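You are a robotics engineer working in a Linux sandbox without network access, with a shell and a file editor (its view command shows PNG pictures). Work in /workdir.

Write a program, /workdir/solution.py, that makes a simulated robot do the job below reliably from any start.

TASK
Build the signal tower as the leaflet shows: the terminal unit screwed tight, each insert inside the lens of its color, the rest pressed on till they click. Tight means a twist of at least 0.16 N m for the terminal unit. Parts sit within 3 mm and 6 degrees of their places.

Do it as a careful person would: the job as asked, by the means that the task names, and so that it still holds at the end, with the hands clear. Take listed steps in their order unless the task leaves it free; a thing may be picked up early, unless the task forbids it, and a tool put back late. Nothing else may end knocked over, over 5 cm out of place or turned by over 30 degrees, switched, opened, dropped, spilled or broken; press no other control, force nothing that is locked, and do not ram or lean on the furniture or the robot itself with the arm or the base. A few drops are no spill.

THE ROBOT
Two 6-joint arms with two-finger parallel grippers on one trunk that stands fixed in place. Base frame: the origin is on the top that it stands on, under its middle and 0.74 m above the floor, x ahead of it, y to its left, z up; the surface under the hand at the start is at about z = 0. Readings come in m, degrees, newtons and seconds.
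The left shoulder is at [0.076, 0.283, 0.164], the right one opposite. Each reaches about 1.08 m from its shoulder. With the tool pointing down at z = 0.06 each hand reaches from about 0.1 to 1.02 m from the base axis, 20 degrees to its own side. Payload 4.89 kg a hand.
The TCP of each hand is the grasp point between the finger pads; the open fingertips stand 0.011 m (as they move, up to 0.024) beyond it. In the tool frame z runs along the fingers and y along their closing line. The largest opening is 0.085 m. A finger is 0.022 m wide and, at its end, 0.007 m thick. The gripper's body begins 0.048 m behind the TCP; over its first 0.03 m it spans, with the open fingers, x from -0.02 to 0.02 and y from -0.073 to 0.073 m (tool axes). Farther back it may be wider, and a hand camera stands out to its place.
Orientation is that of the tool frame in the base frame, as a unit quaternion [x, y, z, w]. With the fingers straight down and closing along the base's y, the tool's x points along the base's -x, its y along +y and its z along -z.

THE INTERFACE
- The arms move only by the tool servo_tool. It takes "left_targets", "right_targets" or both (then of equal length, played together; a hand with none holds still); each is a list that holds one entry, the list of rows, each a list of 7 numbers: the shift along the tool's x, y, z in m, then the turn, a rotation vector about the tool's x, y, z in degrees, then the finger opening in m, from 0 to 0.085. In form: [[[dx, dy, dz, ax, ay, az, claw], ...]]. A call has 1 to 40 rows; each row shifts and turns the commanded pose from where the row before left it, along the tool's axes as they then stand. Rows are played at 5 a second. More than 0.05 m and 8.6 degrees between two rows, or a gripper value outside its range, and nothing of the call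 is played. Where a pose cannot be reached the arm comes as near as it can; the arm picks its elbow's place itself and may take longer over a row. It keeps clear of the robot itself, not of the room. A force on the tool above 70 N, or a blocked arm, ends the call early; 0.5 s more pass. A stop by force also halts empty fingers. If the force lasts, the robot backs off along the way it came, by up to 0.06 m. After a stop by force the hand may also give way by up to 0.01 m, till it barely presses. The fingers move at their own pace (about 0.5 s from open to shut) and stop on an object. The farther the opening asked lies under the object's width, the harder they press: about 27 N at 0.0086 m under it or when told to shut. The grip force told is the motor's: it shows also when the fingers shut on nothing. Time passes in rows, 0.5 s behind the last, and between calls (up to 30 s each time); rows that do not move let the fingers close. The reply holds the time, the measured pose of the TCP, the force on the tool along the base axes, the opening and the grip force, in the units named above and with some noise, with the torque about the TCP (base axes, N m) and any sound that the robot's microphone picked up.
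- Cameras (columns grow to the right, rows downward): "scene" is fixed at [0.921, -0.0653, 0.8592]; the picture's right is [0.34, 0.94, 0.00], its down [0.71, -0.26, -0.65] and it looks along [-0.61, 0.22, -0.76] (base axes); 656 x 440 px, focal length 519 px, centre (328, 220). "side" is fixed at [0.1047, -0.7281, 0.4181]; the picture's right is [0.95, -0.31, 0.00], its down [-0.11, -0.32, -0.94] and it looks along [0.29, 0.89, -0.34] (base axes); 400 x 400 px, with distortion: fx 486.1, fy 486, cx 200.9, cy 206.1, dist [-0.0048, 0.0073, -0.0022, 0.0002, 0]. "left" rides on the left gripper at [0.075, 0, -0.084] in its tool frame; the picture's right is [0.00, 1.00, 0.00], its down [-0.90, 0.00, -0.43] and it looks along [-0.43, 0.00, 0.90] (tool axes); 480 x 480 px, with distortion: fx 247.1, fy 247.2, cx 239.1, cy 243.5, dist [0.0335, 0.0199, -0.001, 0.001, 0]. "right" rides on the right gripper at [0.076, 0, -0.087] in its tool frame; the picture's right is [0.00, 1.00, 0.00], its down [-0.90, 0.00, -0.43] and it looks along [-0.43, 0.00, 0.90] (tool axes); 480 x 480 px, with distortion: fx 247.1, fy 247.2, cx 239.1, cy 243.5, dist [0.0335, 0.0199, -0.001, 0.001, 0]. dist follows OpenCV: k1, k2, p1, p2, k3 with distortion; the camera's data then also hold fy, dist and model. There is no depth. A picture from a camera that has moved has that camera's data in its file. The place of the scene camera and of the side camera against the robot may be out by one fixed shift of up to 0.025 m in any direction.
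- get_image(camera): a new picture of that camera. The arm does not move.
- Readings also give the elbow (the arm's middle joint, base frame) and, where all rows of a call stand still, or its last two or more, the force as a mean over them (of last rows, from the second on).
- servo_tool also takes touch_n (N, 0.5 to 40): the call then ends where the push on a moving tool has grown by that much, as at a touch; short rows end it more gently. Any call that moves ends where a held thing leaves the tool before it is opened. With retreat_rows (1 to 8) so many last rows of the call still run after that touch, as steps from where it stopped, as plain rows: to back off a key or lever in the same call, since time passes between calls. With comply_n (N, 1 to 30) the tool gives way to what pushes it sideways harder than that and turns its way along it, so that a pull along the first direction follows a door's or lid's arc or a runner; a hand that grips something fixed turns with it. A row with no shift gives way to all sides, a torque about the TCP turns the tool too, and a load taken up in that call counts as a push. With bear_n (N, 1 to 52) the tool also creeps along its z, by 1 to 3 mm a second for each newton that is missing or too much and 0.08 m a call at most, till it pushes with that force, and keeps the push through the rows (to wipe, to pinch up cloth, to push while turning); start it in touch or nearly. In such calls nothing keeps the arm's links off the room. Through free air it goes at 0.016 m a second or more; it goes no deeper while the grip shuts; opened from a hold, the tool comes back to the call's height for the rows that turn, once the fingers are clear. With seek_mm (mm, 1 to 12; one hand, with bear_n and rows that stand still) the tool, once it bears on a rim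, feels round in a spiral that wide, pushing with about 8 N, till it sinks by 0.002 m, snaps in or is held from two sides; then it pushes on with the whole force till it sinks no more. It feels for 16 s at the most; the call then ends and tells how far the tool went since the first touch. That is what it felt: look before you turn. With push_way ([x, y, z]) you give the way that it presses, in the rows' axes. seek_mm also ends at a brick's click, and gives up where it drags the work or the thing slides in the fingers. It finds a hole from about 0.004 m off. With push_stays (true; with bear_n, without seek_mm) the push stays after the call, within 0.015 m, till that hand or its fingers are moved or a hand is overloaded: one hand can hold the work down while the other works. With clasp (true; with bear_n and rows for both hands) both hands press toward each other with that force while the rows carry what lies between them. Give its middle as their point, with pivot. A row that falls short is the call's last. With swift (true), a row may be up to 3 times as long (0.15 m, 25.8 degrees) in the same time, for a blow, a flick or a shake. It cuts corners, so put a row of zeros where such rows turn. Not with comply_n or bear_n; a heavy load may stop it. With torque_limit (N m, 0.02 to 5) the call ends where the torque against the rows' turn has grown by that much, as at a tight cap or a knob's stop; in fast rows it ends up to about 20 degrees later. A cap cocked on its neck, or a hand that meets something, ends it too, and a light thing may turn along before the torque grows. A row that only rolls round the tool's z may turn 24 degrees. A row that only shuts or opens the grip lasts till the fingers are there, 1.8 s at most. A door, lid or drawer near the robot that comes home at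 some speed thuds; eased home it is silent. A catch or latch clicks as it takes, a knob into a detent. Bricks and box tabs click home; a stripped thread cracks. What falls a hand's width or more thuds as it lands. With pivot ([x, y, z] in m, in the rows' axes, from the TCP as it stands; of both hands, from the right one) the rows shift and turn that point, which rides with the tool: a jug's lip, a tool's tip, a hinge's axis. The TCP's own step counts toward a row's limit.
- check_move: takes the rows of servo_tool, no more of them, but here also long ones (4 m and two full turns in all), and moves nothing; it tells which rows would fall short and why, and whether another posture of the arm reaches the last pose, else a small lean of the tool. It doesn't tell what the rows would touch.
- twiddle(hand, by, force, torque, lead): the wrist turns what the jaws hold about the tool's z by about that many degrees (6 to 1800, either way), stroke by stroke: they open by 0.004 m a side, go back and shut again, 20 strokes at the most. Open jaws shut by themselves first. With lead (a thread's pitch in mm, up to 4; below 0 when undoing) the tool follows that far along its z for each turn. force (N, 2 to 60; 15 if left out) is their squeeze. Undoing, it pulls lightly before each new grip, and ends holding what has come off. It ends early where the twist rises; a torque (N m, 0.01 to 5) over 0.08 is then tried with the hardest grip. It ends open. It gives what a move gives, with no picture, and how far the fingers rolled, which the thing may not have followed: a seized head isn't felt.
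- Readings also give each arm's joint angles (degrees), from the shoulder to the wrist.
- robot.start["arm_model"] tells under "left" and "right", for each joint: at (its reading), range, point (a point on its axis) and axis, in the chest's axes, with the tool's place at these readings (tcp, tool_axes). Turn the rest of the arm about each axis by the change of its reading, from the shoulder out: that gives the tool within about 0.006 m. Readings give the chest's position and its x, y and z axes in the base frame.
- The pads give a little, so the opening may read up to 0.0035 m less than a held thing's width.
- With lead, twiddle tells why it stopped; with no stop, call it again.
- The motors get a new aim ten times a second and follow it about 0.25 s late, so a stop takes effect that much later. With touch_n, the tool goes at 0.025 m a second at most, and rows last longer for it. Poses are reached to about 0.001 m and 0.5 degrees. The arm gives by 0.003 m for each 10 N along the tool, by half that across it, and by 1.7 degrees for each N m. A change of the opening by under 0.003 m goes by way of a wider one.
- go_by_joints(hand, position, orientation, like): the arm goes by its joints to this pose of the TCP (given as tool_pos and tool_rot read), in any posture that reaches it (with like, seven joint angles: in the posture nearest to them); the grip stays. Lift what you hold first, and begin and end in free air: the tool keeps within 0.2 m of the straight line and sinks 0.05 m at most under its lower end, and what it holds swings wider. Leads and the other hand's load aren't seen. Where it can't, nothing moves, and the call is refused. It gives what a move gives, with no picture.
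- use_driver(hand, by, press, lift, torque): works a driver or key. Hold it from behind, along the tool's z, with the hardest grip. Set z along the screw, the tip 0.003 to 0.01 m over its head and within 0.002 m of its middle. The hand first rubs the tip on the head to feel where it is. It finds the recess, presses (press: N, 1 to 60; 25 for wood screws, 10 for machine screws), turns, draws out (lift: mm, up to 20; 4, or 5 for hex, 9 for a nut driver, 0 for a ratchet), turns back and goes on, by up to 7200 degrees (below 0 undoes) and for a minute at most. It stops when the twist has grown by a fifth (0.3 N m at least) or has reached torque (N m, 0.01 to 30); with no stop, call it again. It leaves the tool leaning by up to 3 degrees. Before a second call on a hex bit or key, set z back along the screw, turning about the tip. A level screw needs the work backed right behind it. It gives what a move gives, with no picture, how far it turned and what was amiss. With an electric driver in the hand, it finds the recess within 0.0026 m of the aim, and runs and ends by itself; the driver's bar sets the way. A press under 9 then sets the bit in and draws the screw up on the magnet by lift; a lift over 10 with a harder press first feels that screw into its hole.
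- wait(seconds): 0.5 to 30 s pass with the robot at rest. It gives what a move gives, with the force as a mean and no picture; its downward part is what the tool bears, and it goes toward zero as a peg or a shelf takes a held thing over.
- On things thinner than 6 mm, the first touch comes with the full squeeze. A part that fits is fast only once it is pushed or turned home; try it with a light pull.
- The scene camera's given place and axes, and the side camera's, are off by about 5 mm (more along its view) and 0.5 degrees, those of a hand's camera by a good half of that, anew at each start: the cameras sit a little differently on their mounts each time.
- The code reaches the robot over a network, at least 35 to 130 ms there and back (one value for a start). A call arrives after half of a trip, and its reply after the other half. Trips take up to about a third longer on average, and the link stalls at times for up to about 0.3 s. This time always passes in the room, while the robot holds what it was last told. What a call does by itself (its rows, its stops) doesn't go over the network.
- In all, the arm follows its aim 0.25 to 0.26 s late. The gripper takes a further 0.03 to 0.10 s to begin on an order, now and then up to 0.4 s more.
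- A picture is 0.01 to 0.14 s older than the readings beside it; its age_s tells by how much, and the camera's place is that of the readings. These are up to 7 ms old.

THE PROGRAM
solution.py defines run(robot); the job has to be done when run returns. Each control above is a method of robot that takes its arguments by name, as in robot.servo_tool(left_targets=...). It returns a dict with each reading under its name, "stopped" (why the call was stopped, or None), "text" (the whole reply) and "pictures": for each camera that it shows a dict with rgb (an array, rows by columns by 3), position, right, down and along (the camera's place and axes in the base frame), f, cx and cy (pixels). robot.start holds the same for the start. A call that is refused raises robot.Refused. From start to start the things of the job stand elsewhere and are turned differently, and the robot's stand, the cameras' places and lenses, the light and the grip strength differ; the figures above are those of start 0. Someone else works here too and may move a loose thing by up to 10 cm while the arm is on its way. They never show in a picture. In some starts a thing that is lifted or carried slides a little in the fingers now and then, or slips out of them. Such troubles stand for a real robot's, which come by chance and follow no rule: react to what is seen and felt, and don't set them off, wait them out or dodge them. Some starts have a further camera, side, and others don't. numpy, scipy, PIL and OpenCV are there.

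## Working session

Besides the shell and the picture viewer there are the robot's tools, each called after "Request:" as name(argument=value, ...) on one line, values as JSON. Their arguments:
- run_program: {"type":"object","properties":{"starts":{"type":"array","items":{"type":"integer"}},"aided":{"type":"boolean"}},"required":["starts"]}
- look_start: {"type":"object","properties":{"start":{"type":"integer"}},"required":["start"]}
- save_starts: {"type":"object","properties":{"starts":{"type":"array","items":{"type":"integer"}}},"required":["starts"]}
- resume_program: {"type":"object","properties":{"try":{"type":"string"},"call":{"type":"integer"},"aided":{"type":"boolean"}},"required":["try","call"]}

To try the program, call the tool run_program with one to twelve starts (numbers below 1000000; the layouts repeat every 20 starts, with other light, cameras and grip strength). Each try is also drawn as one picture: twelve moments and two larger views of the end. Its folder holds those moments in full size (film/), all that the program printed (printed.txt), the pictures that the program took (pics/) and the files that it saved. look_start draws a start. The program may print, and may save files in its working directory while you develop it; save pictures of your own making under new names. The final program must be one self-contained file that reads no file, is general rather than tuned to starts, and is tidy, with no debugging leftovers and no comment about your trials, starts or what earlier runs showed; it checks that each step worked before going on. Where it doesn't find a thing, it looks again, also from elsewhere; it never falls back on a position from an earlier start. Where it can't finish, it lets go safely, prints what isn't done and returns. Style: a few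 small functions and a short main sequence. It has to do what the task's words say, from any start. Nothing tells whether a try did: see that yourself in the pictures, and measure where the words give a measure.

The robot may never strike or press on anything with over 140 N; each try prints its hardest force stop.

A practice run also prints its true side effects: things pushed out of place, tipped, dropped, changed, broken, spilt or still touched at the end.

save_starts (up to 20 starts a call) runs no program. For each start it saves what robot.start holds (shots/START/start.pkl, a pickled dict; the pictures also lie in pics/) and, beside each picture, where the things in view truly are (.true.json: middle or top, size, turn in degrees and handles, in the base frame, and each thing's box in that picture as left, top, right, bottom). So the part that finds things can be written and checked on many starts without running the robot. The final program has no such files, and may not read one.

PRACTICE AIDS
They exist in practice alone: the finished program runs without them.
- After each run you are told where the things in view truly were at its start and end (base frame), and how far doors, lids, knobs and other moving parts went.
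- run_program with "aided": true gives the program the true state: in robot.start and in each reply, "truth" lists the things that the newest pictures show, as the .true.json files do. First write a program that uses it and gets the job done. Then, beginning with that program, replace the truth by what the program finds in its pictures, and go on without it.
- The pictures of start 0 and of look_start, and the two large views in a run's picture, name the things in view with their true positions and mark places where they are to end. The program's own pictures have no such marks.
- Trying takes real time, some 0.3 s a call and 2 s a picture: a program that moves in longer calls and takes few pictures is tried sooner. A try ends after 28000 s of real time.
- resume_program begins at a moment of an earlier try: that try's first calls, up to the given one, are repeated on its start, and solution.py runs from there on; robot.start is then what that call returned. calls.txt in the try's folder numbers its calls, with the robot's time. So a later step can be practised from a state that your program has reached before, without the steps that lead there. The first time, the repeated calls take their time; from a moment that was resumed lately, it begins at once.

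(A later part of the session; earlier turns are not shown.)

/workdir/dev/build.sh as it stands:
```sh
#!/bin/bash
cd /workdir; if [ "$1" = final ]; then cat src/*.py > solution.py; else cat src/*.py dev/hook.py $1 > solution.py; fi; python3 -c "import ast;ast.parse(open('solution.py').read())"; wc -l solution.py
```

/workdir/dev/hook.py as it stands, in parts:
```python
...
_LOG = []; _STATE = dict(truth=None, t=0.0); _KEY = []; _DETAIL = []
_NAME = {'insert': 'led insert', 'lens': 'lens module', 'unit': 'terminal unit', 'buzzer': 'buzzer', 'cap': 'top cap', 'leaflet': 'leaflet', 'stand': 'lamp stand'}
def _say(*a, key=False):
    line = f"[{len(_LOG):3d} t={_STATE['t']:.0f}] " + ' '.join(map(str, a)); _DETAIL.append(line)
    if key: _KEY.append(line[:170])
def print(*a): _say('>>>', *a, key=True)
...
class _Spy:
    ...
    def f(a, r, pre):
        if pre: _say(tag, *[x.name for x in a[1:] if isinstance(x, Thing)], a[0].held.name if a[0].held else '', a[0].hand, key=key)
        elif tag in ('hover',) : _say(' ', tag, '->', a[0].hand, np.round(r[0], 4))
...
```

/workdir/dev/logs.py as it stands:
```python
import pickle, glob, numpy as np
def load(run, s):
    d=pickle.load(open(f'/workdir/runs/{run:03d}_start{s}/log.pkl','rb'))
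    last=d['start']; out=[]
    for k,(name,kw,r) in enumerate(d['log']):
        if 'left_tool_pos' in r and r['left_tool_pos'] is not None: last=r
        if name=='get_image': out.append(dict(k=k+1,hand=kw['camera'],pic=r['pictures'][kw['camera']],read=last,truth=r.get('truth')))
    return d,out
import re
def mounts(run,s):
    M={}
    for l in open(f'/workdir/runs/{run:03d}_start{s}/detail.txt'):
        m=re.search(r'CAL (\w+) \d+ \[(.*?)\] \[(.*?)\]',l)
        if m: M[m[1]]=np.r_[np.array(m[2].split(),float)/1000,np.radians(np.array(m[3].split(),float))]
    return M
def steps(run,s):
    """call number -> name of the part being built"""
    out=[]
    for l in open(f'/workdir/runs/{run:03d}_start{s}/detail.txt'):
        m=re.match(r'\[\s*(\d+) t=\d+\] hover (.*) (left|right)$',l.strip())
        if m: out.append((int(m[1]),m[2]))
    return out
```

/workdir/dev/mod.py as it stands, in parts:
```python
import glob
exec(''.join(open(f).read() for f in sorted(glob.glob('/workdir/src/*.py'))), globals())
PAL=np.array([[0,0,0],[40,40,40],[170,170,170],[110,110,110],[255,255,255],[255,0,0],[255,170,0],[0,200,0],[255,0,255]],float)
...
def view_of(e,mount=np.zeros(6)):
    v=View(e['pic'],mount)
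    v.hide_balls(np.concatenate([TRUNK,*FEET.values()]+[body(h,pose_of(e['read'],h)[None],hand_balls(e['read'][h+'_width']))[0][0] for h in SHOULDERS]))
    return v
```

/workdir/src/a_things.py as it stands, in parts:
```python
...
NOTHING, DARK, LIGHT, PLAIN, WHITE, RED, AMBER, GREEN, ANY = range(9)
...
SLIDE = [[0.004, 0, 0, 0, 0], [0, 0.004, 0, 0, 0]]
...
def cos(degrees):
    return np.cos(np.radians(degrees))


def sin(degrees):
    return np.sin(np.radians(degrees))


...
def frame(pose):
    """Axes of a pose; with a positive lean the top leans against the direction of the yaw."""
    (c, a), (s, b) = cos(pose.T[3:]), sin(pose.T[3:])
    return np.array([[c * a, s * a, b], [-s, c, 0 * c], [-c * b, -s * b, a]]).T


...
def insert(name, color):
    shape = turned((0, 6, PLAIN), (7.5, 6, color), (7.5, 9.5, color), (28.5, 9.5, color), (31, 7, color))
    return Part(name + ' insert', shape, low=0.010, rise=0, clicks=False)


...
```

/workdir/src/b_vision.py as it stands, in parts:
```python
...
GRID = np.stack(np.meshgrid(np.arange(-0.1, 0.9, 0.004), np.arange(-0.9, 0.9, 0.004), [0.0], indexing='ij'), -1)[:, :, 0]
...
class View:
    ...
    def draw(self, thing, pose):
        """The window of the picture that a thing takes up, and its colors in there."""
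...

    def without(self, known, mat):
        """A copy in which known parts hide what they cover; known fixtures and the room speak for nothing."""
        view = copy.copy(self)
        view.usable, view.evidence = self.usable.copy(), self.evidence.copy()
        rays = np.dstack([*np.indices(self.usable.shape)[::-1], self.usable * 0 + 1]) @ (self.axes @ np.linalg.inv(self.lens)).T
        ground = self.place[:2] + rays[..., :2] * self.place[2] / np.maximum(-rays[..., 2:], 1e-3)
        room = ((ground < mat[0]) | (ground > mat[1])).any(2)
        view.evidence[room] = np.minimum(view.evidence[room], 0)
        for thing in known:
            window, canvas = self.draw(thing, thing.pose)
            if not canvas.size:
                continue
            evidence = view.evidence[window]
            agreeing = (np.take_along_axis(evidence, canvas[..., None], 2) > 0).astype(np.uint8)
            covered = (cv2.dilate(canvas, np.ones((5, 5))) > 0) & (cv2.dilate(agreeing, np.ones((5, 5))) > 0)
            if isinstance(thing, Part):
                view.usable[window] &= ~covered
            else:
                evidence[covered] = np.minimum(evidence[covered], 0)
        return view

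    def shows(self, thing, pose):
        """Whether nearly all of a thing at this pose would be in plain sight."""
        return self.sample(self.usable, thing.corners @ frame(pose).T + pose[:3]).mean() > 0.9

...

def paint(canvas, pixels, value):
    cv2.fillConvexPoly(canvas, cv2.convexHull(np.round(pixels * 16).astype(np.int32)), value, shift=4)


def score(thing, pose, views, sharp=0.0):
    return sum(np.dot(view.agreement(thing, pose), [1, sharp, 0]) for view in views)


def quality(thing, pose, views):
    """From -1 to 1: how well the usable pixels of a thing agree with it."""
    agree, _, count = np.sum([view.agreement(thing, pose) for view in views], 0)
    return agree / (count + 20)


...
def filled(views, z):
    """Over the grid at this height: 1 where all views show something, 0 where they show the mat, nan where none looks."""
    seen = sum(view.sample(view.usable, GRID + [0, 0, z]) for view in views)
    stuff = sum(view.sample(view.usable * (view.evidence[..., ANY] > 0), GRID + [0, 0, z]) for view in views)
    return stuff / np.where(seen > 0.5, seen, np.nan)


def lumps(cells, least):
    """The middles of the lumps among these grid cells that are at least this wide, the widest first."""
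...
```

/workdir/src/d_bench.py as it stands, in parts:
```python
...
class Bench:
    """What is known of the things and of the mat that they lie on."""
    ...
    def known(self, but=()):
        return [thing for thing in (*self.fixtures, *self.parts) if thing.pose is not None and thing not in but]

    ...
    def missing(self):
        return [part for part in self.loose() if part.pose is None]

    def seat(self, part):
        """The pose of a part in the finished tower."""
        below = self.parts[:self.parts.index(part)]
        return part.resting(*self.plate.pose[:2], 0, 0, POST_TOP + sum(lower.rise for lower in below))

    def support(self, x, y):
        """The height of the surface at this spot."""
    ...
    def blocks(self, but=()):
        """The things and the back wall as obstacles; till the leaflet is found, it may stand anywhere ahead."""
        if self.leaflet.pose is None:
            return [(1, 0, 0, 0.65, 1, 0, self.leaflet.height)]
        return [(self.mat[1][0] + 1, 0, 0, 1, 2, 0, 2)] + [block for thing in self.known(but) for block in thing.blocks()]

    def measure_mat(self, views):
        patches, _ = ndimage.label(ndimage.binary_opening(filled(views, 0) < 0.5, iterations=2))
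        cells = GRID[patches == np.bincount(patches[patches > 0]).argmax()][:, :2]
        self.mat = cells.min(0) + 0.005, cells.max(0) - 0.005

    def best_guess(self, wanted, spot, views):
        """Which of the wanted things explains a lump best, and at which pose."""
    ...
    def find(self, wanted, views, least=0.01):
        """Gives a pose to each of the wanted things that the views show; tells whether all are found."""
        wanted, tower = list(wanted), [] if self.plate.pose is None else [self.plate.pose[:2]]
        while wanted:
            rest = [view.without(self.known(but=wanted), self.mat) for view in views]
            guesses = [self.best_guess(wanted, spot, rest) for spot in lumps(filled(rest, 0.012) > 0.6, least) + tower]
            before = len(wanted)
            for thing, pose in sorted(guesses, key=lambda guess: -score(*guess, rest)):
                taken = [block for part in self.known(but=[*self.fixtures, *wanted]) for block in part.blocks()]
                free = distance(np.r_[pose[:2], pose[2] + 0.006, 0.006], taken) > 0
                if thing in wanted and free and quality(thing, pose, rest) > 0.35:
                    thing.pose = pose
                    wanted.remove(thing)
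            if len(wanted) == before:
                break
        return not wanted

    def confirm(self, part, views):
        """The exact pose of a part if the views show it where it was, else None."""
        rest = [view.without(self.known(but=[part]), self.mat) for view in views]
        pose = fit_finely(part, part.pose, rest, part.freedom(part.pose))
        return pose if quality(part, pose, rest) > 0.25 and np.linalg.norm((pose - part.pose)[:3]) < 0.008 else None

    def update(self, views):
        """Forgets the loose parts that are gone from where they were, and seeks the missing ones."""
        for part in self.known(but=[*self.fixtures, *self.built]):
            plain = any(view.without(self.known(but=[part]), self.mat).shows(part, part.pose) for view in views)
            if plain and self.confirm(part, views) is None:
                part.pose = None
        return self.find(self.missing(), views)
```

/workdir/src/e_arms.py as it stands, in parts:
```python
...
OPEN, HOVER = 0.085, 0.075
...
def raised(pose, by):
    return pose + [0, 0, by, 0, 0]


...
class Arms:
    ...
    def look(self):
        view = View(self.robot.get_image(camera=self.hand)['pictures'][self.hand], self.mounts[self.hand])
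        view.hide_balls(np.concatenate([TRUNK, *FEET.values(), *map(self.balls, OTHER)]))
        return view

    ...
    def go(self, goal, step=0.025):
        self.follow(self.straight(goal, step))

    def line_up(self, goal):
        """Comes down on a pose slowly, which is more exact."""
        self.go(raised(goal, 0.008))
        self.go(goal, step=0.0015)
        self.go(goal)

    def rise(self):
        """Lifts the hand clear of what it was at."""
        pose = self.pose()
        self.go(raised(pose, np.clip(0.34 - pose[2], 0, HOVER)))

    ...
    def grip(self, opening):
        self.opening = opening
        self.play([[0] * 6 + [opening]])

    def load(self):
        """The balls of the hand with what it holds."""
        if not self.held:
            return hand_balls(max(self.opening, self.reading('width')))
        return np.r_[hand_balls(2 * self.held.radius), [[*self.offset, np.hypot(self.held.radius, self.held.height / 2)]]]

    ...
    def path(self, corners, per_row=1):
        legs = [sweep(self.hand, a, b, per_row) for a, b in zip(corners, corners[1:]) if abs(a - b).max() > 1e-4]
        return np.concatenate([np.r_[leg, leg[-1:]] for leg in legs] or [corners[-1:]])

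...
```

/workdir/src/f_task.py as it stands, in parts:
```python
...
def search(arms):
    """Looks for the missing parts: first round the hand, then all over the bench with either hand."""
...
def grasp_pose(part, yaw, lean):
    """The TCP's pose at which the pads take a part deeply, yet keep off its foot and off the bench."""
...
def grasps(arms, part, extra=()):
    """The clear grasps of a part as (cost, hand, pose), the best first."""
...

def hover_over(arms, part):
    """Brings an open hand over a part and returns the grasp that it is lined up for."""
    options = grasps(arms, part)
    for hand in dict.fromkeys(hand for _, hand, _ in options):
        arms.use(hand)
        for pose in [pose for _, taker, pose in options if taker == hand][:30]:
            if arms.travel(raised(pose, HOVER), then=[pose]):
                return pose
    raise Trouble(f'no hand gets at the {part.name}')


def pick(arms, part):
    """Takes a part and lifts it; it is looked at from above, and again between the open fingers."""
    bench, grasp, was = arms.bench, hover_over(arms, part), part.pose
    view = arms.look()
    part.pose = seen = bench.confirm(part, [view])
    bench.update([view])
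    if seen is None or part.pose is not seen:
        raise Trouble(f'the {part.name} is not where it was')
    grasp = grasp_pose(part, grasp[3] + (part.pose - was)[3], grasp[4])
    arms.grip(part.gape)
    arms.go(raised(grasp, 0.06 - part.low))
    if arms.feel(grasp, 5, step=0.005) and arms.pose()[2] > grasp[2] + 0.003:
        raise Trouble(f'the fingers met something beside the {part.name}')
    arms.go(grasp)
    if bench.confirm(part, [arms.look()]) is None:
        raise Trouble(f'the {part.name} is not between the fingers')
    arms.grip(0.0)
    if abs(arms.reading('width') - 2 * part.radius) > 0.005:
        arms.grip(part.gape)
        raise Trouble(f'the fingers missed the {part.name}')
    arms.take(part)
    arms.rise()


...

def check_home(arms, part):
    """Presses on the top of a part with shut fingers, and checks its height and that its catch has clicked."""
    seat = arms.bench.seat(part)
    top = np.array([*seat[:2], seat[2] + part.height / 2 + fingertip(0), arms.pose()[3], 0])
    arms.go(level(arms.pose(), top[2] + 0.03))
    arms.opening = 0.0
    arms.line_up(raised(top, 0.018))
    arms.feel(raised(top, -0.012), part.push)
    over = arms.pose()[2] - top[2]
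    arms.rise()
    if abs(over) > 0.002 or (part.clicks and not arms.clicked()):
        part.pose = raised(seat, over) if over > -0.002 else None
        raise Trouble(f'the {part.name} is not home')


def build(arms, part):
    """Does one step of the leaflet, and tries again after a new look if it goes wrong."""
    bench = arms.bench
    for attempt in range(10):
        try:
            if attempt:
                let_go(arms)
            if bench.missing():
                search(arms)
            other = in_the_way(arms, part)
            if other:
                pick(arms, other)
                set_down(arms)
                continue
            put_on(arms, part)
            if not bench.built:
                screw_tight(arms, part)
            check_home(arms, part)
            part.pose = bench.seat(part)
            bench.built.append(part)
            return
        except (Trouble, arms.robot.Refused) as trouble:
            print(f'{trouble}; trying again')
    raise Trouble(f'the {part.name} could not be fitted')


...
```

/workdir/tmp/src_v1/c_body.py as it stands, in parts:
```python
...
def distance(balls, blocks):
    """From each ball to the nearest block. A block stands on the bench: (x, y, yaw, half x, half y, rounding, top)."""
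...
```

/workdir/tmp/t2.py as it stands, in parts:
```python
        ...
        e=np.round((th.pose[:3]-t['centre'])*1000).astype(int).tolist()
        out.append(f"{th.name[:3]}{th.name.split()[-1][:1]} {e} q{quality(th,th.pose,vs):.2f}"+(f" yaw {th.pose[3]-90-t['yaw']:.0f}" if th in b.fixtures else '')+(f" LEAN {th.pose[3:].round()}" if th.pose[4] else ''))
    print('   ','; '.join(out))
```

```bash
cd /workdir && head -40 runs/019_start12/detail.txt | cut -c1-200; cat > tmp/t3.py <<'EOF'
import sys; sys.path.insert(0,'dev')
from mod import *; from logs import *
d,P=load(19,12); M=mounts(19,12)
print(len(P),[ (e['k'],e['hand']) for e in P][:30])
vs=[view_of(e,M[e['hand']]) for e in P[:20]]
b=Bench(); b.measure_mat(vs[:4]); b.find([b.leaflet],vs[:4],0.14); b.find([b.plate],vs[:4],0.07); print(b.plate.pose)
b.find([b.stand],vs,0.035); b.find(b.parts,vs)
print([p.name for p in b.missing()])
w=b.missing()
rest=[v.without(b.known(but=w),b.mat) for v in vs]
F=filled(rest,0.012)
L=lumps(F>0.6,0.01); print(np.round(L,3))
i,j=np.unravel_index(np.linalg.norm(GRID-[0.303,0.176,0],axis=2).argmin(),F.shape)
np.set_printoptions(linewidth=200,precision=2,suppress=True)
print(F[i-5:i+6,j-5:j+6])
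F=filled(rest,0.024); print(F[i-5:i+6,j-5:j+6])
p=np.array([0.303,0.176,0.0235,0,0]); print(quality(w[0],p,rest), b.support(0.303,0.176))
EOF
python3 tmp/t3.py
```

```text
[ 20 t=26]   find leaflet [630.2, 412.0, 132.5]
[ 20 t=26]   find base plate [308.2, 149.1, 22.0]
[ 38 t=49] CAL left 10 [ 0.7  1.4 -1. ] [-0.06  0.18 -0.14] [309.95 149.58  22.    -0.14   0.  ]
[ 70 t=98] CAL right 10 [0.  2.8 0.7] [ 0.02  0.09 -0.11] [309.43 150.02  22.    -0.11   0.  ]
[ 70 t=98]   find lamp stand [380.2, 440.2, 6.0] err [0.2, 0.2, 0.0]
[ 70 t=98]   find terminal unit [456.6, 320.5, 21.5] err [0.6, 0.5, -0.5]
[ 70 t=98]   find green insert [344.0, 32.0, 15.5] err [-1.0, -1.0, -0.5]
[ 70 t=98]   find green lens [193.5, 151.6, 25.5] err [0.5, -0.4, -0.5]
[ 70 t=98]   find amber insert [252.9, 236.0, 15.5] err [-0.1, -0.0, -0.5]
[ 70 t=98]   find amber lens [583.0, 1.8, 25.5] err [1.0, -0.2, -0.5]
[ 70 t=98]   find red insert None
[ 70 t=98]   find red lens [530.7, 123.0, 25.5] err [2.7, -1.0, -0.5]
[ 70 t=98]   find buzzer [242.8, 364.4, 18.5] err [-0.2, 0.4, -0.5]
[ 70 t=98]   find top cap [343.9, -235.5, 10.0] err [-1.1, -0.5, 0.0]
[ 70 t=98] === BUILD terminal unit  right
[ 70 t=98] SEARCH  right
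[ 79 t=144]   find red insert None
[ 91 t=161]   find red insert None
[105 t=192]   find red insert None
[114 t=212]   find red insert None
[114 t=212] >>> not found: red insert; trying again
[115 t=226] SEARCH  left
[124 t=240]   find red insert None
[136 t=256]   find red insert None
[150 t=288]   find red insert None
[159 t=310]   find red insert None
[159 t=310] >>> not found: red insert; trying again
[160 t=323] SEARCH  right
[169 t=338]   find red insert None
[181 t=356]   find red insert None
[195 t=387]   find red insert None
[204 t=408]   find red insert None
[204 t=408] >>> not found: red insert; trying again
[205 t=423] SEARCH  left
[214 t=437]   find red insert None
[226 t=454]   find red insert None
[240 t=487]   find red insert None
[249 t=510]   find red insert None
[249 t=510] >>> not found: red insert; trying again
[250 t=522] SEARCH  right
155 [(11, 'left'), (14, 'left'), (17, 'left'), (20, 'left'), (23, 'left'), (26, 'left'), (29, 'left'), (32, 'left'), (35, 'left'), (38, 'left'), (43, 'right'), (46, 'right'), (49, 'right'), (52, 'right'), (55, 'right'), (58, 'right'), (61, 'right'), (64, 'right'), (67, 'right'), (70, 'right'), (73, 'right'), (76, 'right'), (79, 'right'), (82, 'right'), (85, 'right'), (88, 'right'), (91, 'right'), (96, 'left'), (99, 'left'), (102, 'left')]
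[0.3101853  0.15048732 0.022      0.05713806 0.        ]
['red insert']
[[ 0.768 -0.552]
 [ 0.764  0.856]
 [ 0.308  0.824]
 [ 0.556  0.828]
 [ 0.764  0.84 ]
 [ 0.772 -0.572]
 [ 0.324  0.828]
 [ 0.52   0.82 ]
 [ 0.36   0.824]
 [ 0.204  0.828]
 [ 0.236  0.824]
 [ 0.272  0.82 ]
 [ 0.116  0.824]]
[[0.04 0.04 0.06 0.06 0.06 0.11 0.11 0.11 0.03 0.03 0.08]
 [0.06 0.06 0.11 0.06 0.11 0.11 0.12 0.11 0.06 0.11 0.11]
 [0.06 0.06 0.06 0.1  0.11 0.11 0.11 0.11 0.06 0.11 0.12]
 [0.06 0.06 0.11 0.07 0.17 0.14 0.12 0.11 0.06 0.11 0.17]
 [0.06 0.11 0.11 0.11 0.24 0.43 0.43 0.21 0.24 0.27 0.27]
 [0.06 0.06 0.17 0.19 0.44 0.45 0.49 0.38 0.22 0.22 0.26]
 [0.01 0.18 0.17 0.19 0.34 0.57 0.55 0.39 0.28 0.28 0.24]
 [0.   0.11 0.11 0.17 0.09 0.28 0.17 0.25 0.19 0.2  0.21]
 [0.05 0.06 0.11 0.11 0.11 0.04 0.06 0.06 0.11 0.11 0.11]
 [0.05 0.06 0.06 0.06 0.06 0.   0.01 0.06 0.06 0.03 0.01]
 [0.   0.06 0.06 0.06 0.06 0.06 0.06 0.06 0.04 0.   0.  ]]
[[0.   0.   0.   0.   0.   0.   0.   0.   0.   0.   0.  ]
 [0.   0.   0.   0.03 0.09 0.1  0.11 0.03 0.06 0.06 0.05]
 [0.   0.   0.09 0.16 0.11 0.17 0.21 0.13 0.12 0.07 0.06]
 [0.   0.06 0.06 0.16 0.25 0.28 0.28 0.27 0.21 0.22 0.12]
 [0.   0.06 0.09 0.23 0.46 0.76 0.78 0.44 0.33 0.32 0.15]
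 [0.   0.04 0.21 0.28 0.8  0.72 0.79 0.59 0.4  0.31 0.16]
 [0.   0.   0.25 0.28 0.5  0.72 0.59 0.43 0.36 0.34 0.11]
 [0.   0.   0.08 0.24 0.23 0.26 0.25 0.3  0.22 0.21 0.09]
 [0.   0.   0.04 0.08 0.17 0.16 0.07 0.15 0.11 0.02 0.01]
 [0.   0.   0.   0.03 0.04 0.06 0.1  0.11 0.03 0.   0.  ]
 [0.   0.   0.   0.   0.   0.05 0.06 0.04 0.   0.   0.  ]]
0.3789669652855544 0.008
```

```bash
cd /workdir && cp -r src tmp/src_v2 && python3 dev/tower.py 19 end; python3 dev/tower.py 20 end; cat dev/data.py; python3 - <<'EOF'
import sys; sys.path.insert(0,'dev')
from logs import *
for s in (10,11,14,5):
    d,P=load(19,s)
    print(s,[(t['name'],np.round(t['centre'],3).tolist(),t['tilt']) for t in d['log'][-1][2]['truth'] if 'insert' in t['name']])
EOF
```

```text
0 (0,0,52|0) (0,0,92|0) (0,0,136|0) (0,0,180|0) (0,0,217|0) (0,0,238|0)
10 (0,0,52|0) (0,0,92|1) (1,1,136|1) (1,2,180|1) (1,3,217|1) (2,3,239|1)
11 (0,0,52|0) (0,0,92|1) (0,1,136|1) (1,1,180|1) (1,1,217|1) (1,1,239|1)
12 (-4,0,22|0)
13 (0,0,52|0) (0,0,92|0) (0,0,136|0) (0,0,180|0) (0,0,217|0) (0,0,238|0)
14 (0,0,52|0) (0,0,92|0) (0,0,136|0) (0,0,180|0) (0,0,217|0) (0,0,238|0)
15 (0,0,52|0) (0,0,92|1) (0,-1,136|1) (-1,-1,180|1) (-1,-2,217|1) (-1,-2,239|1)
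16 (0,0,52|0) (0,0,92|0) (0,0,136|0) (0,0,180|0) (0,0,217|0) (0,0,238|0)
17 (0,0,52|0) (0,0,92|0) (0,0,136|0) (0,1,180|1) (1,1,217|1) (1,1,239|1)
18 (0,0,52|0) (0,0,92|1) (1,0,136|1) (2,0,180|1) (2,0,217|1) (3,0,239|1)
19 (0,0,52|0) (0,0,92|1) (1,1,136|1) (1,1,180|1) (2,1,217|1) (2,1,239|1)
5 (0,0,52|0) (0,0,92|0) (0,0,136|0) (0,0,180|0) (0,0,217|0) (0,0,238|0)
17 (0,0,52|0) (1,1,93|3) (2,3,137|3) (3,5,181|3) (5,8,218|3) (6,9,240|3)
18 (0,0,52|0) (0,0,92|1) (1,1,136|1) (1,1,180|1) (2,2,217|1) (2,2,238|1)
import pickle, glob, numpy as np, re, json
def survey(s):
    f=glob.glob(f'/workdir/runs/01[23]_start{s}/log.pkl')[0]
    log=pickle.load(open(f,'rb')); T={}
    for g in glob.glob(f'/workdir/shots/{s}/pics/*.true.json'):
        j=json.load(open(g)); j=j if isinstance(j,list) else j.get('things',j)
        for t in j: T[(t['name'],*np.round(t['centre'][:2],2))]=t
    for e in log:
        for t in e['truth']: T[(t['name'],*np.round(t['centre'][:2],2))]=t
    return log, list(T.values())
10 [('led insert', [0.26, -0.001, 0.082], 0), ('led insert', [0.261, 0.001, 0.126], 1), ('led insert', [0.261, 0.002, 0.17], 1)]
11 [('led insert', [0.26, 0.0, 0.082], 0), ('led insert', [0.26, 0.0, 0.126], 1), ('led insert', [0.261, 0.001, 0.17], 1)]
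14 [('led insert', [0.31, 0.05, 0.082], 0), ('led insert', [0.31, 0.05, 0.126], 0), ('led insert', [0.31, 0.05, 0.17], 0)]
5 [('led insert', [0.21, 0.0, 0.082], 0), ('led insert', [0.21, 0.0, 0.126], 0), ('led insert', [0.21, 0.0, 0.17], 0)]
```

```bash
cd /workdir && python3 - <<'EOF'
import re
p='src/b_vision.py'; s=open(p).read()
old=s[s.index("    def without(self, known, mat):"):s.index("    def shows(self")]
new='''    def without(self, known, mat=None):
        """A copy in which known parts hide what they cover; known fixtures and all beyond the mat speak for nothing."""
        view = copy.copy(self)
        view.usable, view.evidence = self.usable.copy(), self.evidence.copy()
        if mat is not None:
            rays = np.dstack([*np.indices(self.usable.shape)[::-1], self.usable * 0 + 1]) @ (self.axes @ np.linalg.inv(self.lens)).T
            ground = self.place[:2] + rays[..., :2] * self.place[2] / np.maximum(-rays[..., 2:], 1e-3)
            room = ((ground < mat[0]) | (ground > mat[1])).any(2)
            view.evidence[room] = np.minimum(view.evidence[room], 0)
        for thing in known:
            window, canvas = self.draw(thing, thing.pose)
            if not canvas.size:
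                continue
            evidence = view.evidence[window]
            agreeing = np.take_along_axis(self.evidence[window], canvas[..., None], 2)[..., 0] > 0
            covered = widened(canvas > 0) & widened(agreeing)
            if isinstance(thing, Part):
                view.usable[window] &= ~covered
            else:
                covered &= agreeing | (evidence[..., RED:ANY].max(2) <= 0)
                evidence[covered] = np.minimum(evidence[covered], 0)
        return view

'''
s=s.replace(old,new)
s=s.replace('''def paint(canvas, pixels, value):''','''def widened(mask):
    return cv2.dilate(mask.astype(np.uint8), np.ones((5, 5))) > 0


def paint(canvas, pixels, value):''')
open(p,'w').write(s)
p='src/d_bench.py'; s=open(p).read()
s=s.replace("rest = [view.without(self.known(but=[part]), self.mat) for view in views]\n        pose = fit_finely","rest = [view.without(self.known(but=[part])) for view in views]\n        pose = fit_finely")
s=s.replace("plain = any(view.without(self.known(but=[part]), self.mat).shows","plain = any(view.without(self.known(but=[part])).shows")
s=s.replace("self.mat = cells.min(0) + 0.005, cells.max(0) - 0.005","self.mat = cells.min(0) + 0.02, cells.max(0) - 0.02")
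s=s.replace("return [(self.mat[1][0] + 1, 0, 0, 1, 2, 0, 2)]","return [(self.mat[1][0] + 1.015, 0, 0, 1, 2, 0, 2)]")
old=s[s.index("        while wanted:\n"):s.index("        return not wanted")]
new='''        for height in (0.012, 0.024, 0.012):
            if not wanted:
                break
            rest = [view.without(self.known(but=wanted), self.mat) for view in views]
            guesses = [self.best_guess(wanted, spot, rest) for spot in lumps(filled(rest, height) > 0.6, least) + tower]
            for thing, pose in sorted(guesses, key=lambda guess: -score(*guess, rest)):
                taken = [block for part in self.known(but=[*self.fixtures, *wanted]) for block in part.blocks()]
                free = distance(np.r_[pose[:2], pose[2] + 0.006, 0.006], taken) > 0
                if thing in wanted and free and quality(thing, pose, rest) > 0.35:
                    thing.pose = pose
                    wanted.remove(thing)
'''
s=s.replace(old,new)
open(p,'w').write(s)
EOF
python3 tmp/t3.py | head -20; timeout 560 python3 tmp/t2.py 0 1 2 3 4 5 6 7 8 9 2>&1 | cut -c1-420
```

```text
155 [(11, 'left'), (14, 'left'), (17, 'left'), (20, 'left'), (23, 'left'), (26, 'left'), (29, 'left'), (32, 'left'), (35, 'left'), (38, 'left'), (43, 'right'), (46, 'right'), (49, 'right'), (52, 'right'), (55, 'right'), (58, 'right'), (61, 'right'), (64, 'right'), (67, 'right'), (70, 'right'), (73, 'right'), (76, 'right'), (79, 'right'), (82, 'right'), (85, 'right'), (88, 'right'), (91, 'right'), (96, 'left'), (99, 'left'), (102, 'left')]
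[0.3101853  0.15048732 0.022      0.05713806 0.        ]
[]
[]
[[0.   0.   0.   0.   0.   0.   0.   0.   0.   0.   0.  ]
 [0.   0.   0.   0.   0.   0.   0.   0.   0.   0.   0.  ]
 [0.   0.   0.   0.   0.   0.   0.   0.   0.   0.   0.  ]
 [0.   0.   0.   0.   0.   0.   0.   0.   0.   0.   0.  ]
 [0.   0.   0.   0.    nan 0.    nan  nan 0.   0.   0.  ]
 [0.   0.   0.    nan  nan 0.   0.    nan 0.   0.   0.  ]
 [0.06 0.1  0.   0.    nan  nan 0.   0.   0.   0.   0.  ]
 [0.04 0.04 0.05 0.   0.   0.   0.   0.   0.   0.   0.  ]
 [0.   0.   0.   0.   0.   0.   0.   0.   0.   0.   0.  ]
 [0.   0.   0.   0.   0.   0.   0.   0.   0.   0.   0.  ]
 [0.   0.   0.   0.   0.   0.   0.   0.   0.   0.   0.  ]]
[[0.   0.   0.   0.   0.   0.   0.   0.   0.   0.   0.  ]
 [0.   0.   0.   0.   0.   0.   0.   0.   0.   0.   0.  ]
 [0.   0.   0.   0.   0.   0.   0.   0.   0.   0.   0.  ]
 [0.   0.   0.   0.    nan  nan  nan 0.   0.   0.   0.  ]
 [0.   0.   0.09 0.    nan  nan  nan  nan 0.   0.   0.  ]
0 edges [[-0.024, -0.572], [0.76, 0.792]] time 1.4 3.7 7.9 plate [ 0.309  0.149  0.022 -0.745  0.   ]
    leal [-3, -8, -1] q0.95 yaw -1; lams [-2, -7, 0] q0.94 yaw 0; teru [202, -287, -1] q0.66; grei [-2, -2, -1] q0.76; grel [-3, 0, -1] q0.63; ambi [-1, -3, -1] q0.57; ambl [-272, -89, -1] q0.42; redi [-1, -3, -1] q0.80; redl [-2, -1, -1] q0.65; buzb [1, -3, -1] q0.71; topc [-1, -2, 0] q0.79
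1 edges [[-0.072, -0.724], [0.732, 0.724]] time 5.0 6.1 9.3 plate [0.269 0.    0.022 0.299 0.   ]
    leal [5, 0, -1] q0.93 yaw 1; lams [7, -2, 0] q0.79 yaw -0; teru [1, 0, -1] q0.62; grei [1, -1, -1] q0.52; grel [2, -4, -1] q0.60; ambi [2, 0, -1] q0.48; ambl [1, 0, -1] q0.48; redi [2, -9, -1] q0.61; redl [5, -2, -1] q0.54; buzb [1, -2, -1] q0.57; topc [-1, 0, 0] q0.74
2 edges [[-0.076, -0.776], [0.724, 0.676]] time 2.5 5.3 7.3 plate [ 0.26  -0.05   0.022 -0.479  0.   ]
    leal [2, 1, -1] q0.98 yaw 0; lams [0, 0, 0] q0.95 yaw 0; teru [0, 1, -1] q0.72; grei [0, -1, -1] q0.84; grel [0, -1, -1] q0.73; ambi [-2, 0, -1] q0.77; ambl [0, -1, -1] q0.68; redi [-1, -1, -1] q0.80; redl [0, -3, -1] q0.71; buzb [1, 0, -1] q0.64; topc [0, -1, 0] q0.84
3 edges [[-0.032, -0.78], [0.768, 0.668]] time 3.6 6.1 7.5 plate [ 0.306 -0.054  0.022  0.356  0.   ]
    leal [-5, -3, -1] q0.91 yaw -0; lams [-5, -4, 0] q0.84 yaw -1; teru [-1, 2, -1] q0.60; grei [-2, 0, -1] q0.61; grel [1, 1, -1] q0.54; ambi [-3, 2, -1] q0.45; ambl [-1, -3, -1] q0.49; redi [1, 0, -1] q0.45; redl [0, 1, -1] q0.54; buzb [-5, 3, -1] q0.77; topc [-5, -1, 0] q0.85
4 edges [[-0.032, -0.788], [0.776, 0.672]] time 1.9 5.7 7.1 plate [ 0.309 -0.052  0.022  0.513  0.   ]
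    leal [-1, -4, -1] q0.96 yaw -0; lams [0, -3, 0] q0.92 yaw 0; teru [2, 0, -1] q0.73; grei [1, 0, -1] q0.79; grel [-1, -2, -1] q0.75; ambi [0, -2, -1] q0.59; ambl [-1, 2, -1] q0.67; redi [0, -1, -1] q0.81; redl [0, -1, -1] q0.71; buzb [2, 2, -1] q0.65; topc [0, -1, 0] q0.83
5 edges [[-0.08, -0.728], [0.68, 0.732]] time 2.9 4.9 4.5 plate [ 2.170e-01  1.000e-03  2.200e-02 -1.054e+00  0.000e+00]
    leal [4, 5, -1] q0.98 yaw -0; lams [3, 6, 0] q0.93 yaw 0; teru [3, 1, -1] q0.68; grei [3, 0, -1] q0.50; grel [1, 1, -1] q0.51; ambi [2, 5, -1] q0.62; ambl [7, 0, -1] q0.56; redi [2, 6, -1] q0.65; redl [1, 2, -1] q0.58; buzb [4, 2, -1] q0.35; topc [7, 1, 0] q0.85
6 edges [[-0.068, -0.68], [0.732, 0.776]] time 1.7 4.2 12.0 plate [ 0.268  0.053  0.022 -0.204  0.   ]
    leal [6, 3, -1] q0.98 yaw 0; lams [7, 0, 0] q0.72 yaw -0; teru [3, 2, 5] q0.60 LEAN [188.  90.]; grei [-3, -5, -1] q0.37; green lens MISSING; ambi [-6, -3, -1] q0.39; ambl [2, 2, -1] q0.41; red insert MISSING; redl [0, 4, -1] q0.50; buzb [-3, 5, -1] q0.35; topc [2, -7, 0] q0.76
7 edges [[-0.028, -0.676], [0.772, 0.78]] time 2.2 4.9 5.6 plate [0.305 0.052 0.022 0.    0.   ]
    leal [-2, 2, -1] q0.95 yaw 1; lams [-4, 3, 0] q0.81 yaw -0; teru [-1, 3, -1] q0.62; grei [3, 1, -1] q0.43; grel [-1, 4, -1] q0.58; ambi [0, 3, -1] q0.57; ambl [1, 3, -1] q0.53; redi [3, 2, -1] q0.53; redl [2, 1, -1] q0.59; buzb [0, 5, -1] q0.48; topc [2, 4, 0] q0.76
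8 edges [[-0.076, -0.724], [0.724, 0.724]] time 1.5 4.5 5.0 plate [0.261 0.    0.022 0.556 0.   ]
    leal [2, 0, -1] q0.97 yaw -0; lams [1, 0, 0] q0.96 yaw 0; teru [1, 2, -1] q0.64; grei [3, 2, -1] q0.87; grel [1, 2, -1] q0.69; ambi [2, 2, -1] q0.69; ambl [0, 1, -1] q0.68; redi [2, 0, -1] q0.84; redl [1, 1, -1] q0.75; buzb [3, -1, -1] q0.66; topc [0, -1, 0] q0.89
9 edges [[-0.076, -0.624], [0.728, 0.832]] time 1.7 4.7 9.0 plate [0.259 0.102 0.022 0.051 0.   ]
    leal [0, 3, -1] q0.96 yaw 0; lams [-1, 3, 0] q0.96 yaw -0; teru [0, 1, -1] q0.63; grei [0, 1, 0] q0.66 LEAN [97. 90.]; grel [0, 4, -1] q0.71; ambi [0, 1, -1] q0.56; ambl [2, 2, -1] q0.63; redi [0, -1, -1] q0.78; redl [3, 1, -1] q0.67; buzb [-2, 1, -1] q0.55; topc [-1, 0, 0] q0.87Traceback (most recent call last):
  File "/workdir/tmp/t3.py", line 17, in <module>
    p=np.array([0.303,0.176,0.0235,0,0]); print(quality(w[0],p,rest), b.support(0.303,0.176))
                                                        ~^^^
IndexError: list index out of range
```

```bash
cd /workdir && sed -e "s#/workdir/src/#/workdir/tmp/src_v2/#" dev/mod.py > tmp/mod_old.py && sed -e "s#from mod import#from mod_old import#" tmp/t2.py > tmp/t2old.py && (python3 tmp/t2old.py 0 6 | cut -c1-420); grep -h CAL runs/015_start6/*.txt | head -3; ls runs/015_start6
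```

```text
0 edges [[-0.039, -0.587], [0.775, 0.807]] time 1.3 3.8 9.6 plate [ 0.309  0.149  0.022 -0.745  0.   ]
    leal [-3, -6, -1] q0.96 yaw -0; lams [-2, -7, 0] q0.94 yaw 0; teru [202, -287, -1] q0.66; grei [-2, -2, -1] q0.76; grel [-3, 0, -1] q0.63; ambi [-1, -3, -1] q0.57; ambl [-272, -89, -1] q0.42; redi [-1, -3, -1] q0.80; redl [-2, -1, -1] q0.65; buzb [1, -3, -1] q0.71; topc [-1, -2, 0] q0.79
6 edges [[-0.083, -0.695], [0.747, 0.791]] time 2.3 6.1 11.1 plate [ 0.268  0.053  0.022 -0.204  0.   ]
    leal [7, 0, -1] q0.98 yaw 0; lams [7, 0, 0] q0.72 yaw -0; teru [3, 2, 5] q0.60 LEAN [188.  90.]; grei [-3, -5, -1] q0.37; green lens MISSING; ambi [-6, -3, -1] q0.39; ambl [2, 2, -1] q0.41; red insert MISSING; redl [0, 4, -1] q0.50; buzb [-3, 5, -1] q0.35; topc [2, -7, 0] q0.76
[ 38 t=47] CAL left 10 [-1.8 -1.6 -3.8] [ 0.46 -0.16  0.09] [260.48  49.79  22.    -0.13   0.  ]
[ 71 t=98] CAL right 10 [-3.7 -0.9  6.6] [ 0.07 -0.33  0.12] [259.79  50.11  22.    -0.06   0.  ]
calls.txt
film
film.png
log.pkl
pics
printed.txt
solution.py
```

```bash
cd /workdir && cat > tmp/t4.py <<'EOF'
import sys; sys.path.insert(0,'dev')
from mod import *; from logs import *
import time, os
NAME={'insert':'led insert','lens':'lens module','unit':'terminal unit','buzzer':'buzzer','cap':'top cap','leaflet':'leaflet','stand':'lamp stand'}
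def mounts2(run,s):
    M={}; last=0; f=f'/workdir/runs/{run:03d}_start{s}/detail.txt'
    for l in open(f if os.path.exists(f) else f.replace('detail','printed')):
        m=re.search(r'\[\s*(\d+) t.*CAL (\w+) \d+ \[(.*?)\] \[(.*?)\] \[(.*?)\]',l)
        if m: M[m[2]]=np.r_[np.array(m[3].split(),float)/1000,np.radians(np.array(m[4].split(),float))]; last=int(m[1]); pl=np.array(m[5].split(),float)/[1000,1000,1000,1,1]
    return M,last,pl
for a in sys.argv[1:]:
    run,s=map(int,a.split(':'))
    d,P=load(run,s); M,last,pl=mounts2(run,s); P=[e for e in P if e['k']<=last]
    T=[t for e in P for t in e['truth']]
    vs=[view_of(e,M[e['hand']]) for e in P]; v0=[view_of(e) for e in P[:4]]; b=Bench(); t0=time.time()
    b.measure_mat(v0); ok=b.find([b.leaflet],v0,0.14) and b.find([b.plate],v0,0.07); b.plate.pose=pl; b.find([b.stand],vs,0.035); b.find(b.parts,vs)
    out=[]
    for th in (*b.fixtures,*b.parts):
        n=NAME.get(th.name.split()[-1])
        if th.pose is None: out.append(th.name+' MISSING'); continue
        if n is None: continue
        t=min((t for t in T if t['name']==n),key=lambda t:np.linalg.norm(t['centre']-th.pose[:3]))
        e=np.round((th.pose[:3]-t['centre'])*1000).astype(int); q=quality(th,th.pose,vs)
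        if abs(e).max()>(3 if th in b.parts else 10) or q<0.5 or th.pose[4]: out.append(f"{th.name} {e.tolist()} q{q:.2f}"+(f" LEAN {th.pose[3:].round()}" if th.pose[4] else ''))
    print(a,ok,'%.0fs'%(time.time()-t0),'; '.join(out),flush=True)
EOF
(timeout 560 python3 tmp/t4.py 15:{0..9} > tmp/o1.txt 2>&1 &  timeout 560 python3 tmp/t4.py 19:{10..19} > tmp/o2.txt 2>&1; wait); cat tmp/o1.txt tmp/o2.txt | cut -c1-300
```

```text
15:0 True 25s 
15:1 True 25s 
15:2 True 39s 
15:3 True 35s 
15:4 True 30s 
15:5 True 31s red insert [4, 1, -1] q0.77
15:6 True 33s 
15:7 True 29s 
15:8 True 29s 
15:9 True 28s green insert [0, 0, 0] q0.73 LEAN [102.  90.]
19:10 True 25s 
19:11 True 27s 
19:12 True 34s 
19:13 True 34s 
19:14 True 27s 
19:15 True 27s buzzer [0, -1, -1] q0.48
19:16 True 36s 
19:17 True 29s 
19:18 True 34s 
19:19 True 28s 
```

```bash
cd /workdir && python3 - <<'EOF'
p='src/f_task.py'; s=open(p).read()
s=s.replace('''def hover_over(arms, part):
    """Brings an open hand over a part and returns the grasp that it is lined up for."""
    options = grasps(arms, part)
''','''def hover_over(arms, part, options):
    """Brings an open hand over a part and returns the one of these grasps that it is lined up for."""
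''')
s=s.replace("arms.bench, hover_over(arms, part), part.pose","arms.bench, hover_over(arms, part, grasps(arms, part)), part.pose")
s=s.replace('''    over = arms.pose()[2] - top[2]
    arms.rise()
''','''    over = arms.pose()[2] - top[2]
    arms.go(raised(top, 0.02))
    arms.opening = OPEN
    arms.rise()
''')
s=s.replace('''def build(arms, part):''','''def straighten(arms, part):
    """Looks whether the tower leans, and if so centres its top part between the fingers."""
    part.pose = arms.bench.seat(part)
    for _ in range(3):
        off = (fit_finely(part, part.pose, [arms.look()], SLIDE) - part.pose)[:3]
        if np.linalg.norm(off) < 0.0015:
            return
        across = [grasp for grasp in grasps(arms, part) if abs(frame(grasp[2])[:, 1] @ off) > 0.98 * np.linalg.norm(off)]
        arms.line_up(hover_over(arms, part, across))
        arms.grip(2 * part.radius - 0.002)
        arms.grip(part.gape)
        check_home(arms, part)


def build(arms, part):''')
s=s.replace('''            check_home(arms, part)
            part.pose = bench.seat(part)
''','''            check_home(arms, part)
            if part.clicks:
                straighten(arms, part)
            part.pose = bench.seat(part)
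''')
open(p,'w').write(s)
EOF
cat > dev/exp5.py <<'EOF'
_straighten = straighten
_RNG = np.random.default_rng(int(_time.time()*1000) % 100000)
def _stack(arms, tag):
    axis = arms.bench.plate.pose[:2]
    ts = sorted((t for t in _STATE['truth'] if np.hypot(*(t['centre'][:2] - axis)) < 0.02 and 'insert' not in t['name']), key=lambda t: t['centre'][2])
    _say('STACK', tag, ' '.join('(%.1f,%.1f,%d|%d)' % (*((np.array(t['centre'])-[*axis,0])*1000)[:2], round(t['centre'][2]*1000), t['tilt']) for t in ts[-1:]), [t['tilt'] for t in ts])
_ff = fit_finely
def fit_finely(thing, pose, views, steps):
    import sys
    r = _ff(thing, pose, views, steps)
    if sys._getframe(1).f_code.co_name == 'straighten':
        _stack(_STATE['arms'], '%s seen %s q %.2f' % (thing.name, np.round((r - pose)[:2]*1000, 1), quality(thing, r, views)))
    return r
def straighten(arms, part):
    _straighten(arms, part)
    g = grasp_pose(part, arms.pose()[3], 0); a = _RNG.uniform(0, 360); d = _RNG.uniform(0.02, 0.05) * (part.pose[2] - 0.04) + 0.001
    arms.go(g); arms.grip(2 * part.radius - 0.004); arms.go(g + [d * cos(a), d * sin(a), 0, 0, 0], 0.002); arms.grip(OPEN); _stack(arms, 'tilted by %.1f' % (d*1000))
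    check_home(arms, part)
    _straighten(arms, part)
EOF
dev/build.sh dev/exp5.py
```

```text
1141 solution.py
```

Request:
run_program(starts=[12,9,17,4], aided=true)

```text
start 12: the program ran to its end; ended at 704 s after 407 calls; force stops 0; side effects: none; picture: runs/021_start12/film.png
truly, at the start (base frame, m): led insert middle [0.345, 0.033, 0.016], turned 29.0 degrees; led insert middle [0.253, 0.236, 0.016], turned 71.0 degrees; led insert middle [0.303, 0.176, 0.024], turned -164.0 degrees; terminal unit middle [0.456, 0.32, 0.022], turned -36.0 degrees; lens module middle [0.193, 0.152, 0.026], turned -56.0 degrees; lens module middle [0.582, 0.002, 0.026], turned 146.0 degrees; lens module middle [0.528, 0.124, 0.026], turned 105.0 degrees; buzzer middle [0.243, 0.364, 0.019], turned 1.0 degrees; top cap middle [0.345, -0.235, 0.01], turned -16.0 degrees; leaflet middle [0.632, 0.416, 0.133], turned -83.0 degrees; lamp stand middle [0.38, 0.44, 0.006], turned -90.0 degrees
truly, at the end (base frame, m): led insert middle [0.31, 0.15, 0.082], turned 44.0 degrees; led insert middle [0.31, 0.15, 0.126], turned 55.0 degrees; led insert middle [0.31, 0.15, 0.17], turned -164.0 degrees; terminal unit middle [0.31, 0.15, 0.052], turned -63.0 degrees; lens module middle [0.31, 0.15, 0.092], turned -72.0 degrees; lens module middle [0.31, 0.15, 0.136], turned -179.0 degrees; lens module middle [0.31, 0.15, 0.18], turned 119.0 degrees; buzzer middle [0.31, 0.15, 0.217], turned -13.0 degrees; top cap middle [0.31, 0.15, 0.238], turned 24.0 degrees
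[ 80 t=140] SETDOWN red insert right
[404 t=699] >>> The signal tower is built.
[407 t=704] cpu 67.6

start 9: the program ran to its end; ended at 710 s after 421 calls; force stops 0; side effects: none; picture: runs/021_start9/film.png
truly, at the start (base frame, m): led insert middle [0.307, 0.036, 0.01], turned 10.0 degrees; led insert middle [0.381, 0.2, 0.016], turned 155.0 degrees; led insert middle [0.45, 0.083, 0.016], turned 90.0 degrees; terminal unit middle [0.241, -0.109, 0.022], turned -51.0 degrees; lens module middle [0.299, 0.221, 0.026], turned 6.0 degrees; lens module middle [0.381, -0.065, 0.026], turned -77.0 degrees; lens module middle [0.501, -0.095, 0.026], turned -21.0 degrees; buzzer middle [0.511, 0.139, 0.019], turned 101.0 degrees; top cap middle [0.369, -0.24, 0.01], turned 157.0 degrees; leaflet middle [0.565, 0.412, 0.133], turned -89.0 degrees; lamp stand middle [0.33, 0.39, 0.006], turned -90.0 degrees
truly, at the end (base frame, m): led insert middle [0.26, 0.1, 0.082], turned 65.0 degrees; led insert middle [0.26, 0.1, 0.126], turned 156.0 degrees; led insert middle [0.26, 0.1, 0.17], turned 106.0 degrees; terminal unit middle [0.26, 0.1, 0.052], turned -5.0 degrees; lens module middle [0.26, 0.1, 0.092], turned 5.0 degrees; lens module middle [0.26, 0.1, 0.136], turned -47.0 degrees; lens module middle [0.26, 0.1, 0.18], turned 9.0 degrees; buzzer middle [0.26, 0.1, 0.217], turned 116.0 degrees; top cap middle [0.26, 0.1, 0.238], turned -158.0 degrees
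[ 79 t=130] >>> the terminal unit is not between the fingers; trying again
[ 83 t=135] >>> the terminal unit is not where it was; trying again
[418 t=705] >>> The signal tower is built.
[421 t=710] cpu 66.1

start 17: the program ran to its end; ended at 781 s after 479 calls; force stops 0; side effects: none; picture: runs/021_start17/film.png
truly, at the start (base frame, m): led insert middle [0.317, 0.262, 0.016], turned 77.0 degrees; led insert middle [0.228, 0.255, 0.016], turned -42.0 degrees; led insert middle [0.476, 0.147, 0.016], turned -68.0 degrees; terminal unit middle [0.473, 0.292, 0.022], turned -175.0 degrees; lens module middle [0.267, -0.166, 0.026], turned -28.0 degrees; lens module middle [0.441, -0.081, 0.026], turned 68.0 degrees; lens module middle [0.156, -0.008, 0.026], turned -93.0 degrees; buzzer middle [0.408, 0.041, 0.019], turned 58.0 degrees; top cap middle [0.509, -0.213, 0.01], turned -81.0 degrees; leaflet middle [0.652, 0.291, 0.133], turned -94.0 degrees; lamp stand middle [0.38, 0.34, 0.006], turned -90.0 degrees
truly, at the end (base frame, m): led insert middle [0.31, 0.049, 0.082], turned 62.0 degrees; led insert middle [0.31, 0.05, 0.126], turned -57.0 degrees; led insert middle [0.311, 0.05, 0.17], turned -69.0 degrees; terminal unit middle [0.31, 0.05, 0.052], turned 143.0 degrees; lens module middle [0.31, 0.05, 0.092], turned -12.0 degrees; lens module middle [0.311, 0.05, 0.136], turned 82.0 degrees; lens module middle [0.311, 0.051, 0.18], turned -112.0 degrees; buzzer middle [0.311, 0.051, 0.217], turned 72.0 degrees; top cap middle [0.311, 0.051, 0.239], turned -37.0 degrees
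[128 t=288] >>> the green lens is not where it was; trying again
[132 t=293] >>> the green lens is not where it was; trying again
[291 t=512] >>> the red lens is not home; trying again
[295 t=515] >>> the red lens is not where it was; trying again
[306 t=529] heard pop
[313 t=555] >>> the red lens does not go into its place; trying again
[314 t=556] SETDOWN red lens right
[476 t=777] >>> The signal tower is built.
[479 t=781] cpu 76.4

start 4: the program ran to its end; ended at 726 s after 422 calls; force stops 0; side effects: none; picture: runs/021_start4/film.png
truly, at the start (base frame, m): led insert middle [0.236, 0.052, 0.016], turned -176.0 degrees; led insert middle [0.431, 0.243, 0.016], turned 96.0 degrees; led insert middle [0.253, 0.226, 0.016], turned 95.0 degrees; terminal unit middle [0.35, 0.072, 0.022], turned -14.0 degrees; lens module middle [0.3, -0.3, 0.026], turned -170.0 degrees; lens module middle [0.187, -0.099, 0.026], turned 38.0 degrees; lens module middle [0.366, -0.185, 0.026], turned 2.0 degrees; buzzer middle [0.15, 0.144, 0.019], turned -89.0 degrees; top cap middle [0.466, -0.225, 0.01], turned 113.0 degrees; leaflet middle [0.584, 0.199, 0.133], turned -86.0 degrees; lamp stand middle [0.38, 0.24, 0.006], turned -90.0 degrees
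truly, at the end (base frame, m): led insert middle [0.31, -0.051, 0.082], turned 169.0 degrees; led insert middle [0.311, -0.05, 0.126], turned 83.0 degrees; led insert middle [0.31, -0.049, 0.17], turned 68.0 degrees; terminal unit middle [0.31, -0.05, 0.052], turned -56.0 degrees; lens module middle [0.31, -0.05, 0.092], turned -124.0 degrees; lens module middle [0.31, -0.05, 0.136], turned 23.0 degrees; lens module middle [0.31, -0.049, 0.18], turned 18.0 degrees; buzzer middle [0.31, -0.049, 0.217], turned -87.0 degrees; top cap middle [0.31, -0.049, 0.238], turned 114.0 degrees; leaflet middle [0.584, 0.199, 0.133], turned -86.0 degrees; lamp stand middle [0.38, 0.24, 0.006], turned -90.0 degrees
[170 t=355] >>> the amber insert is not between the fingers; trying again
[174 t=360] >>> the amber insert is not where it was; trying again
[342 t=614] heard pop
[419 t=721] >>> The signal tower is built.
[422 t=726] cpu 62.5
```

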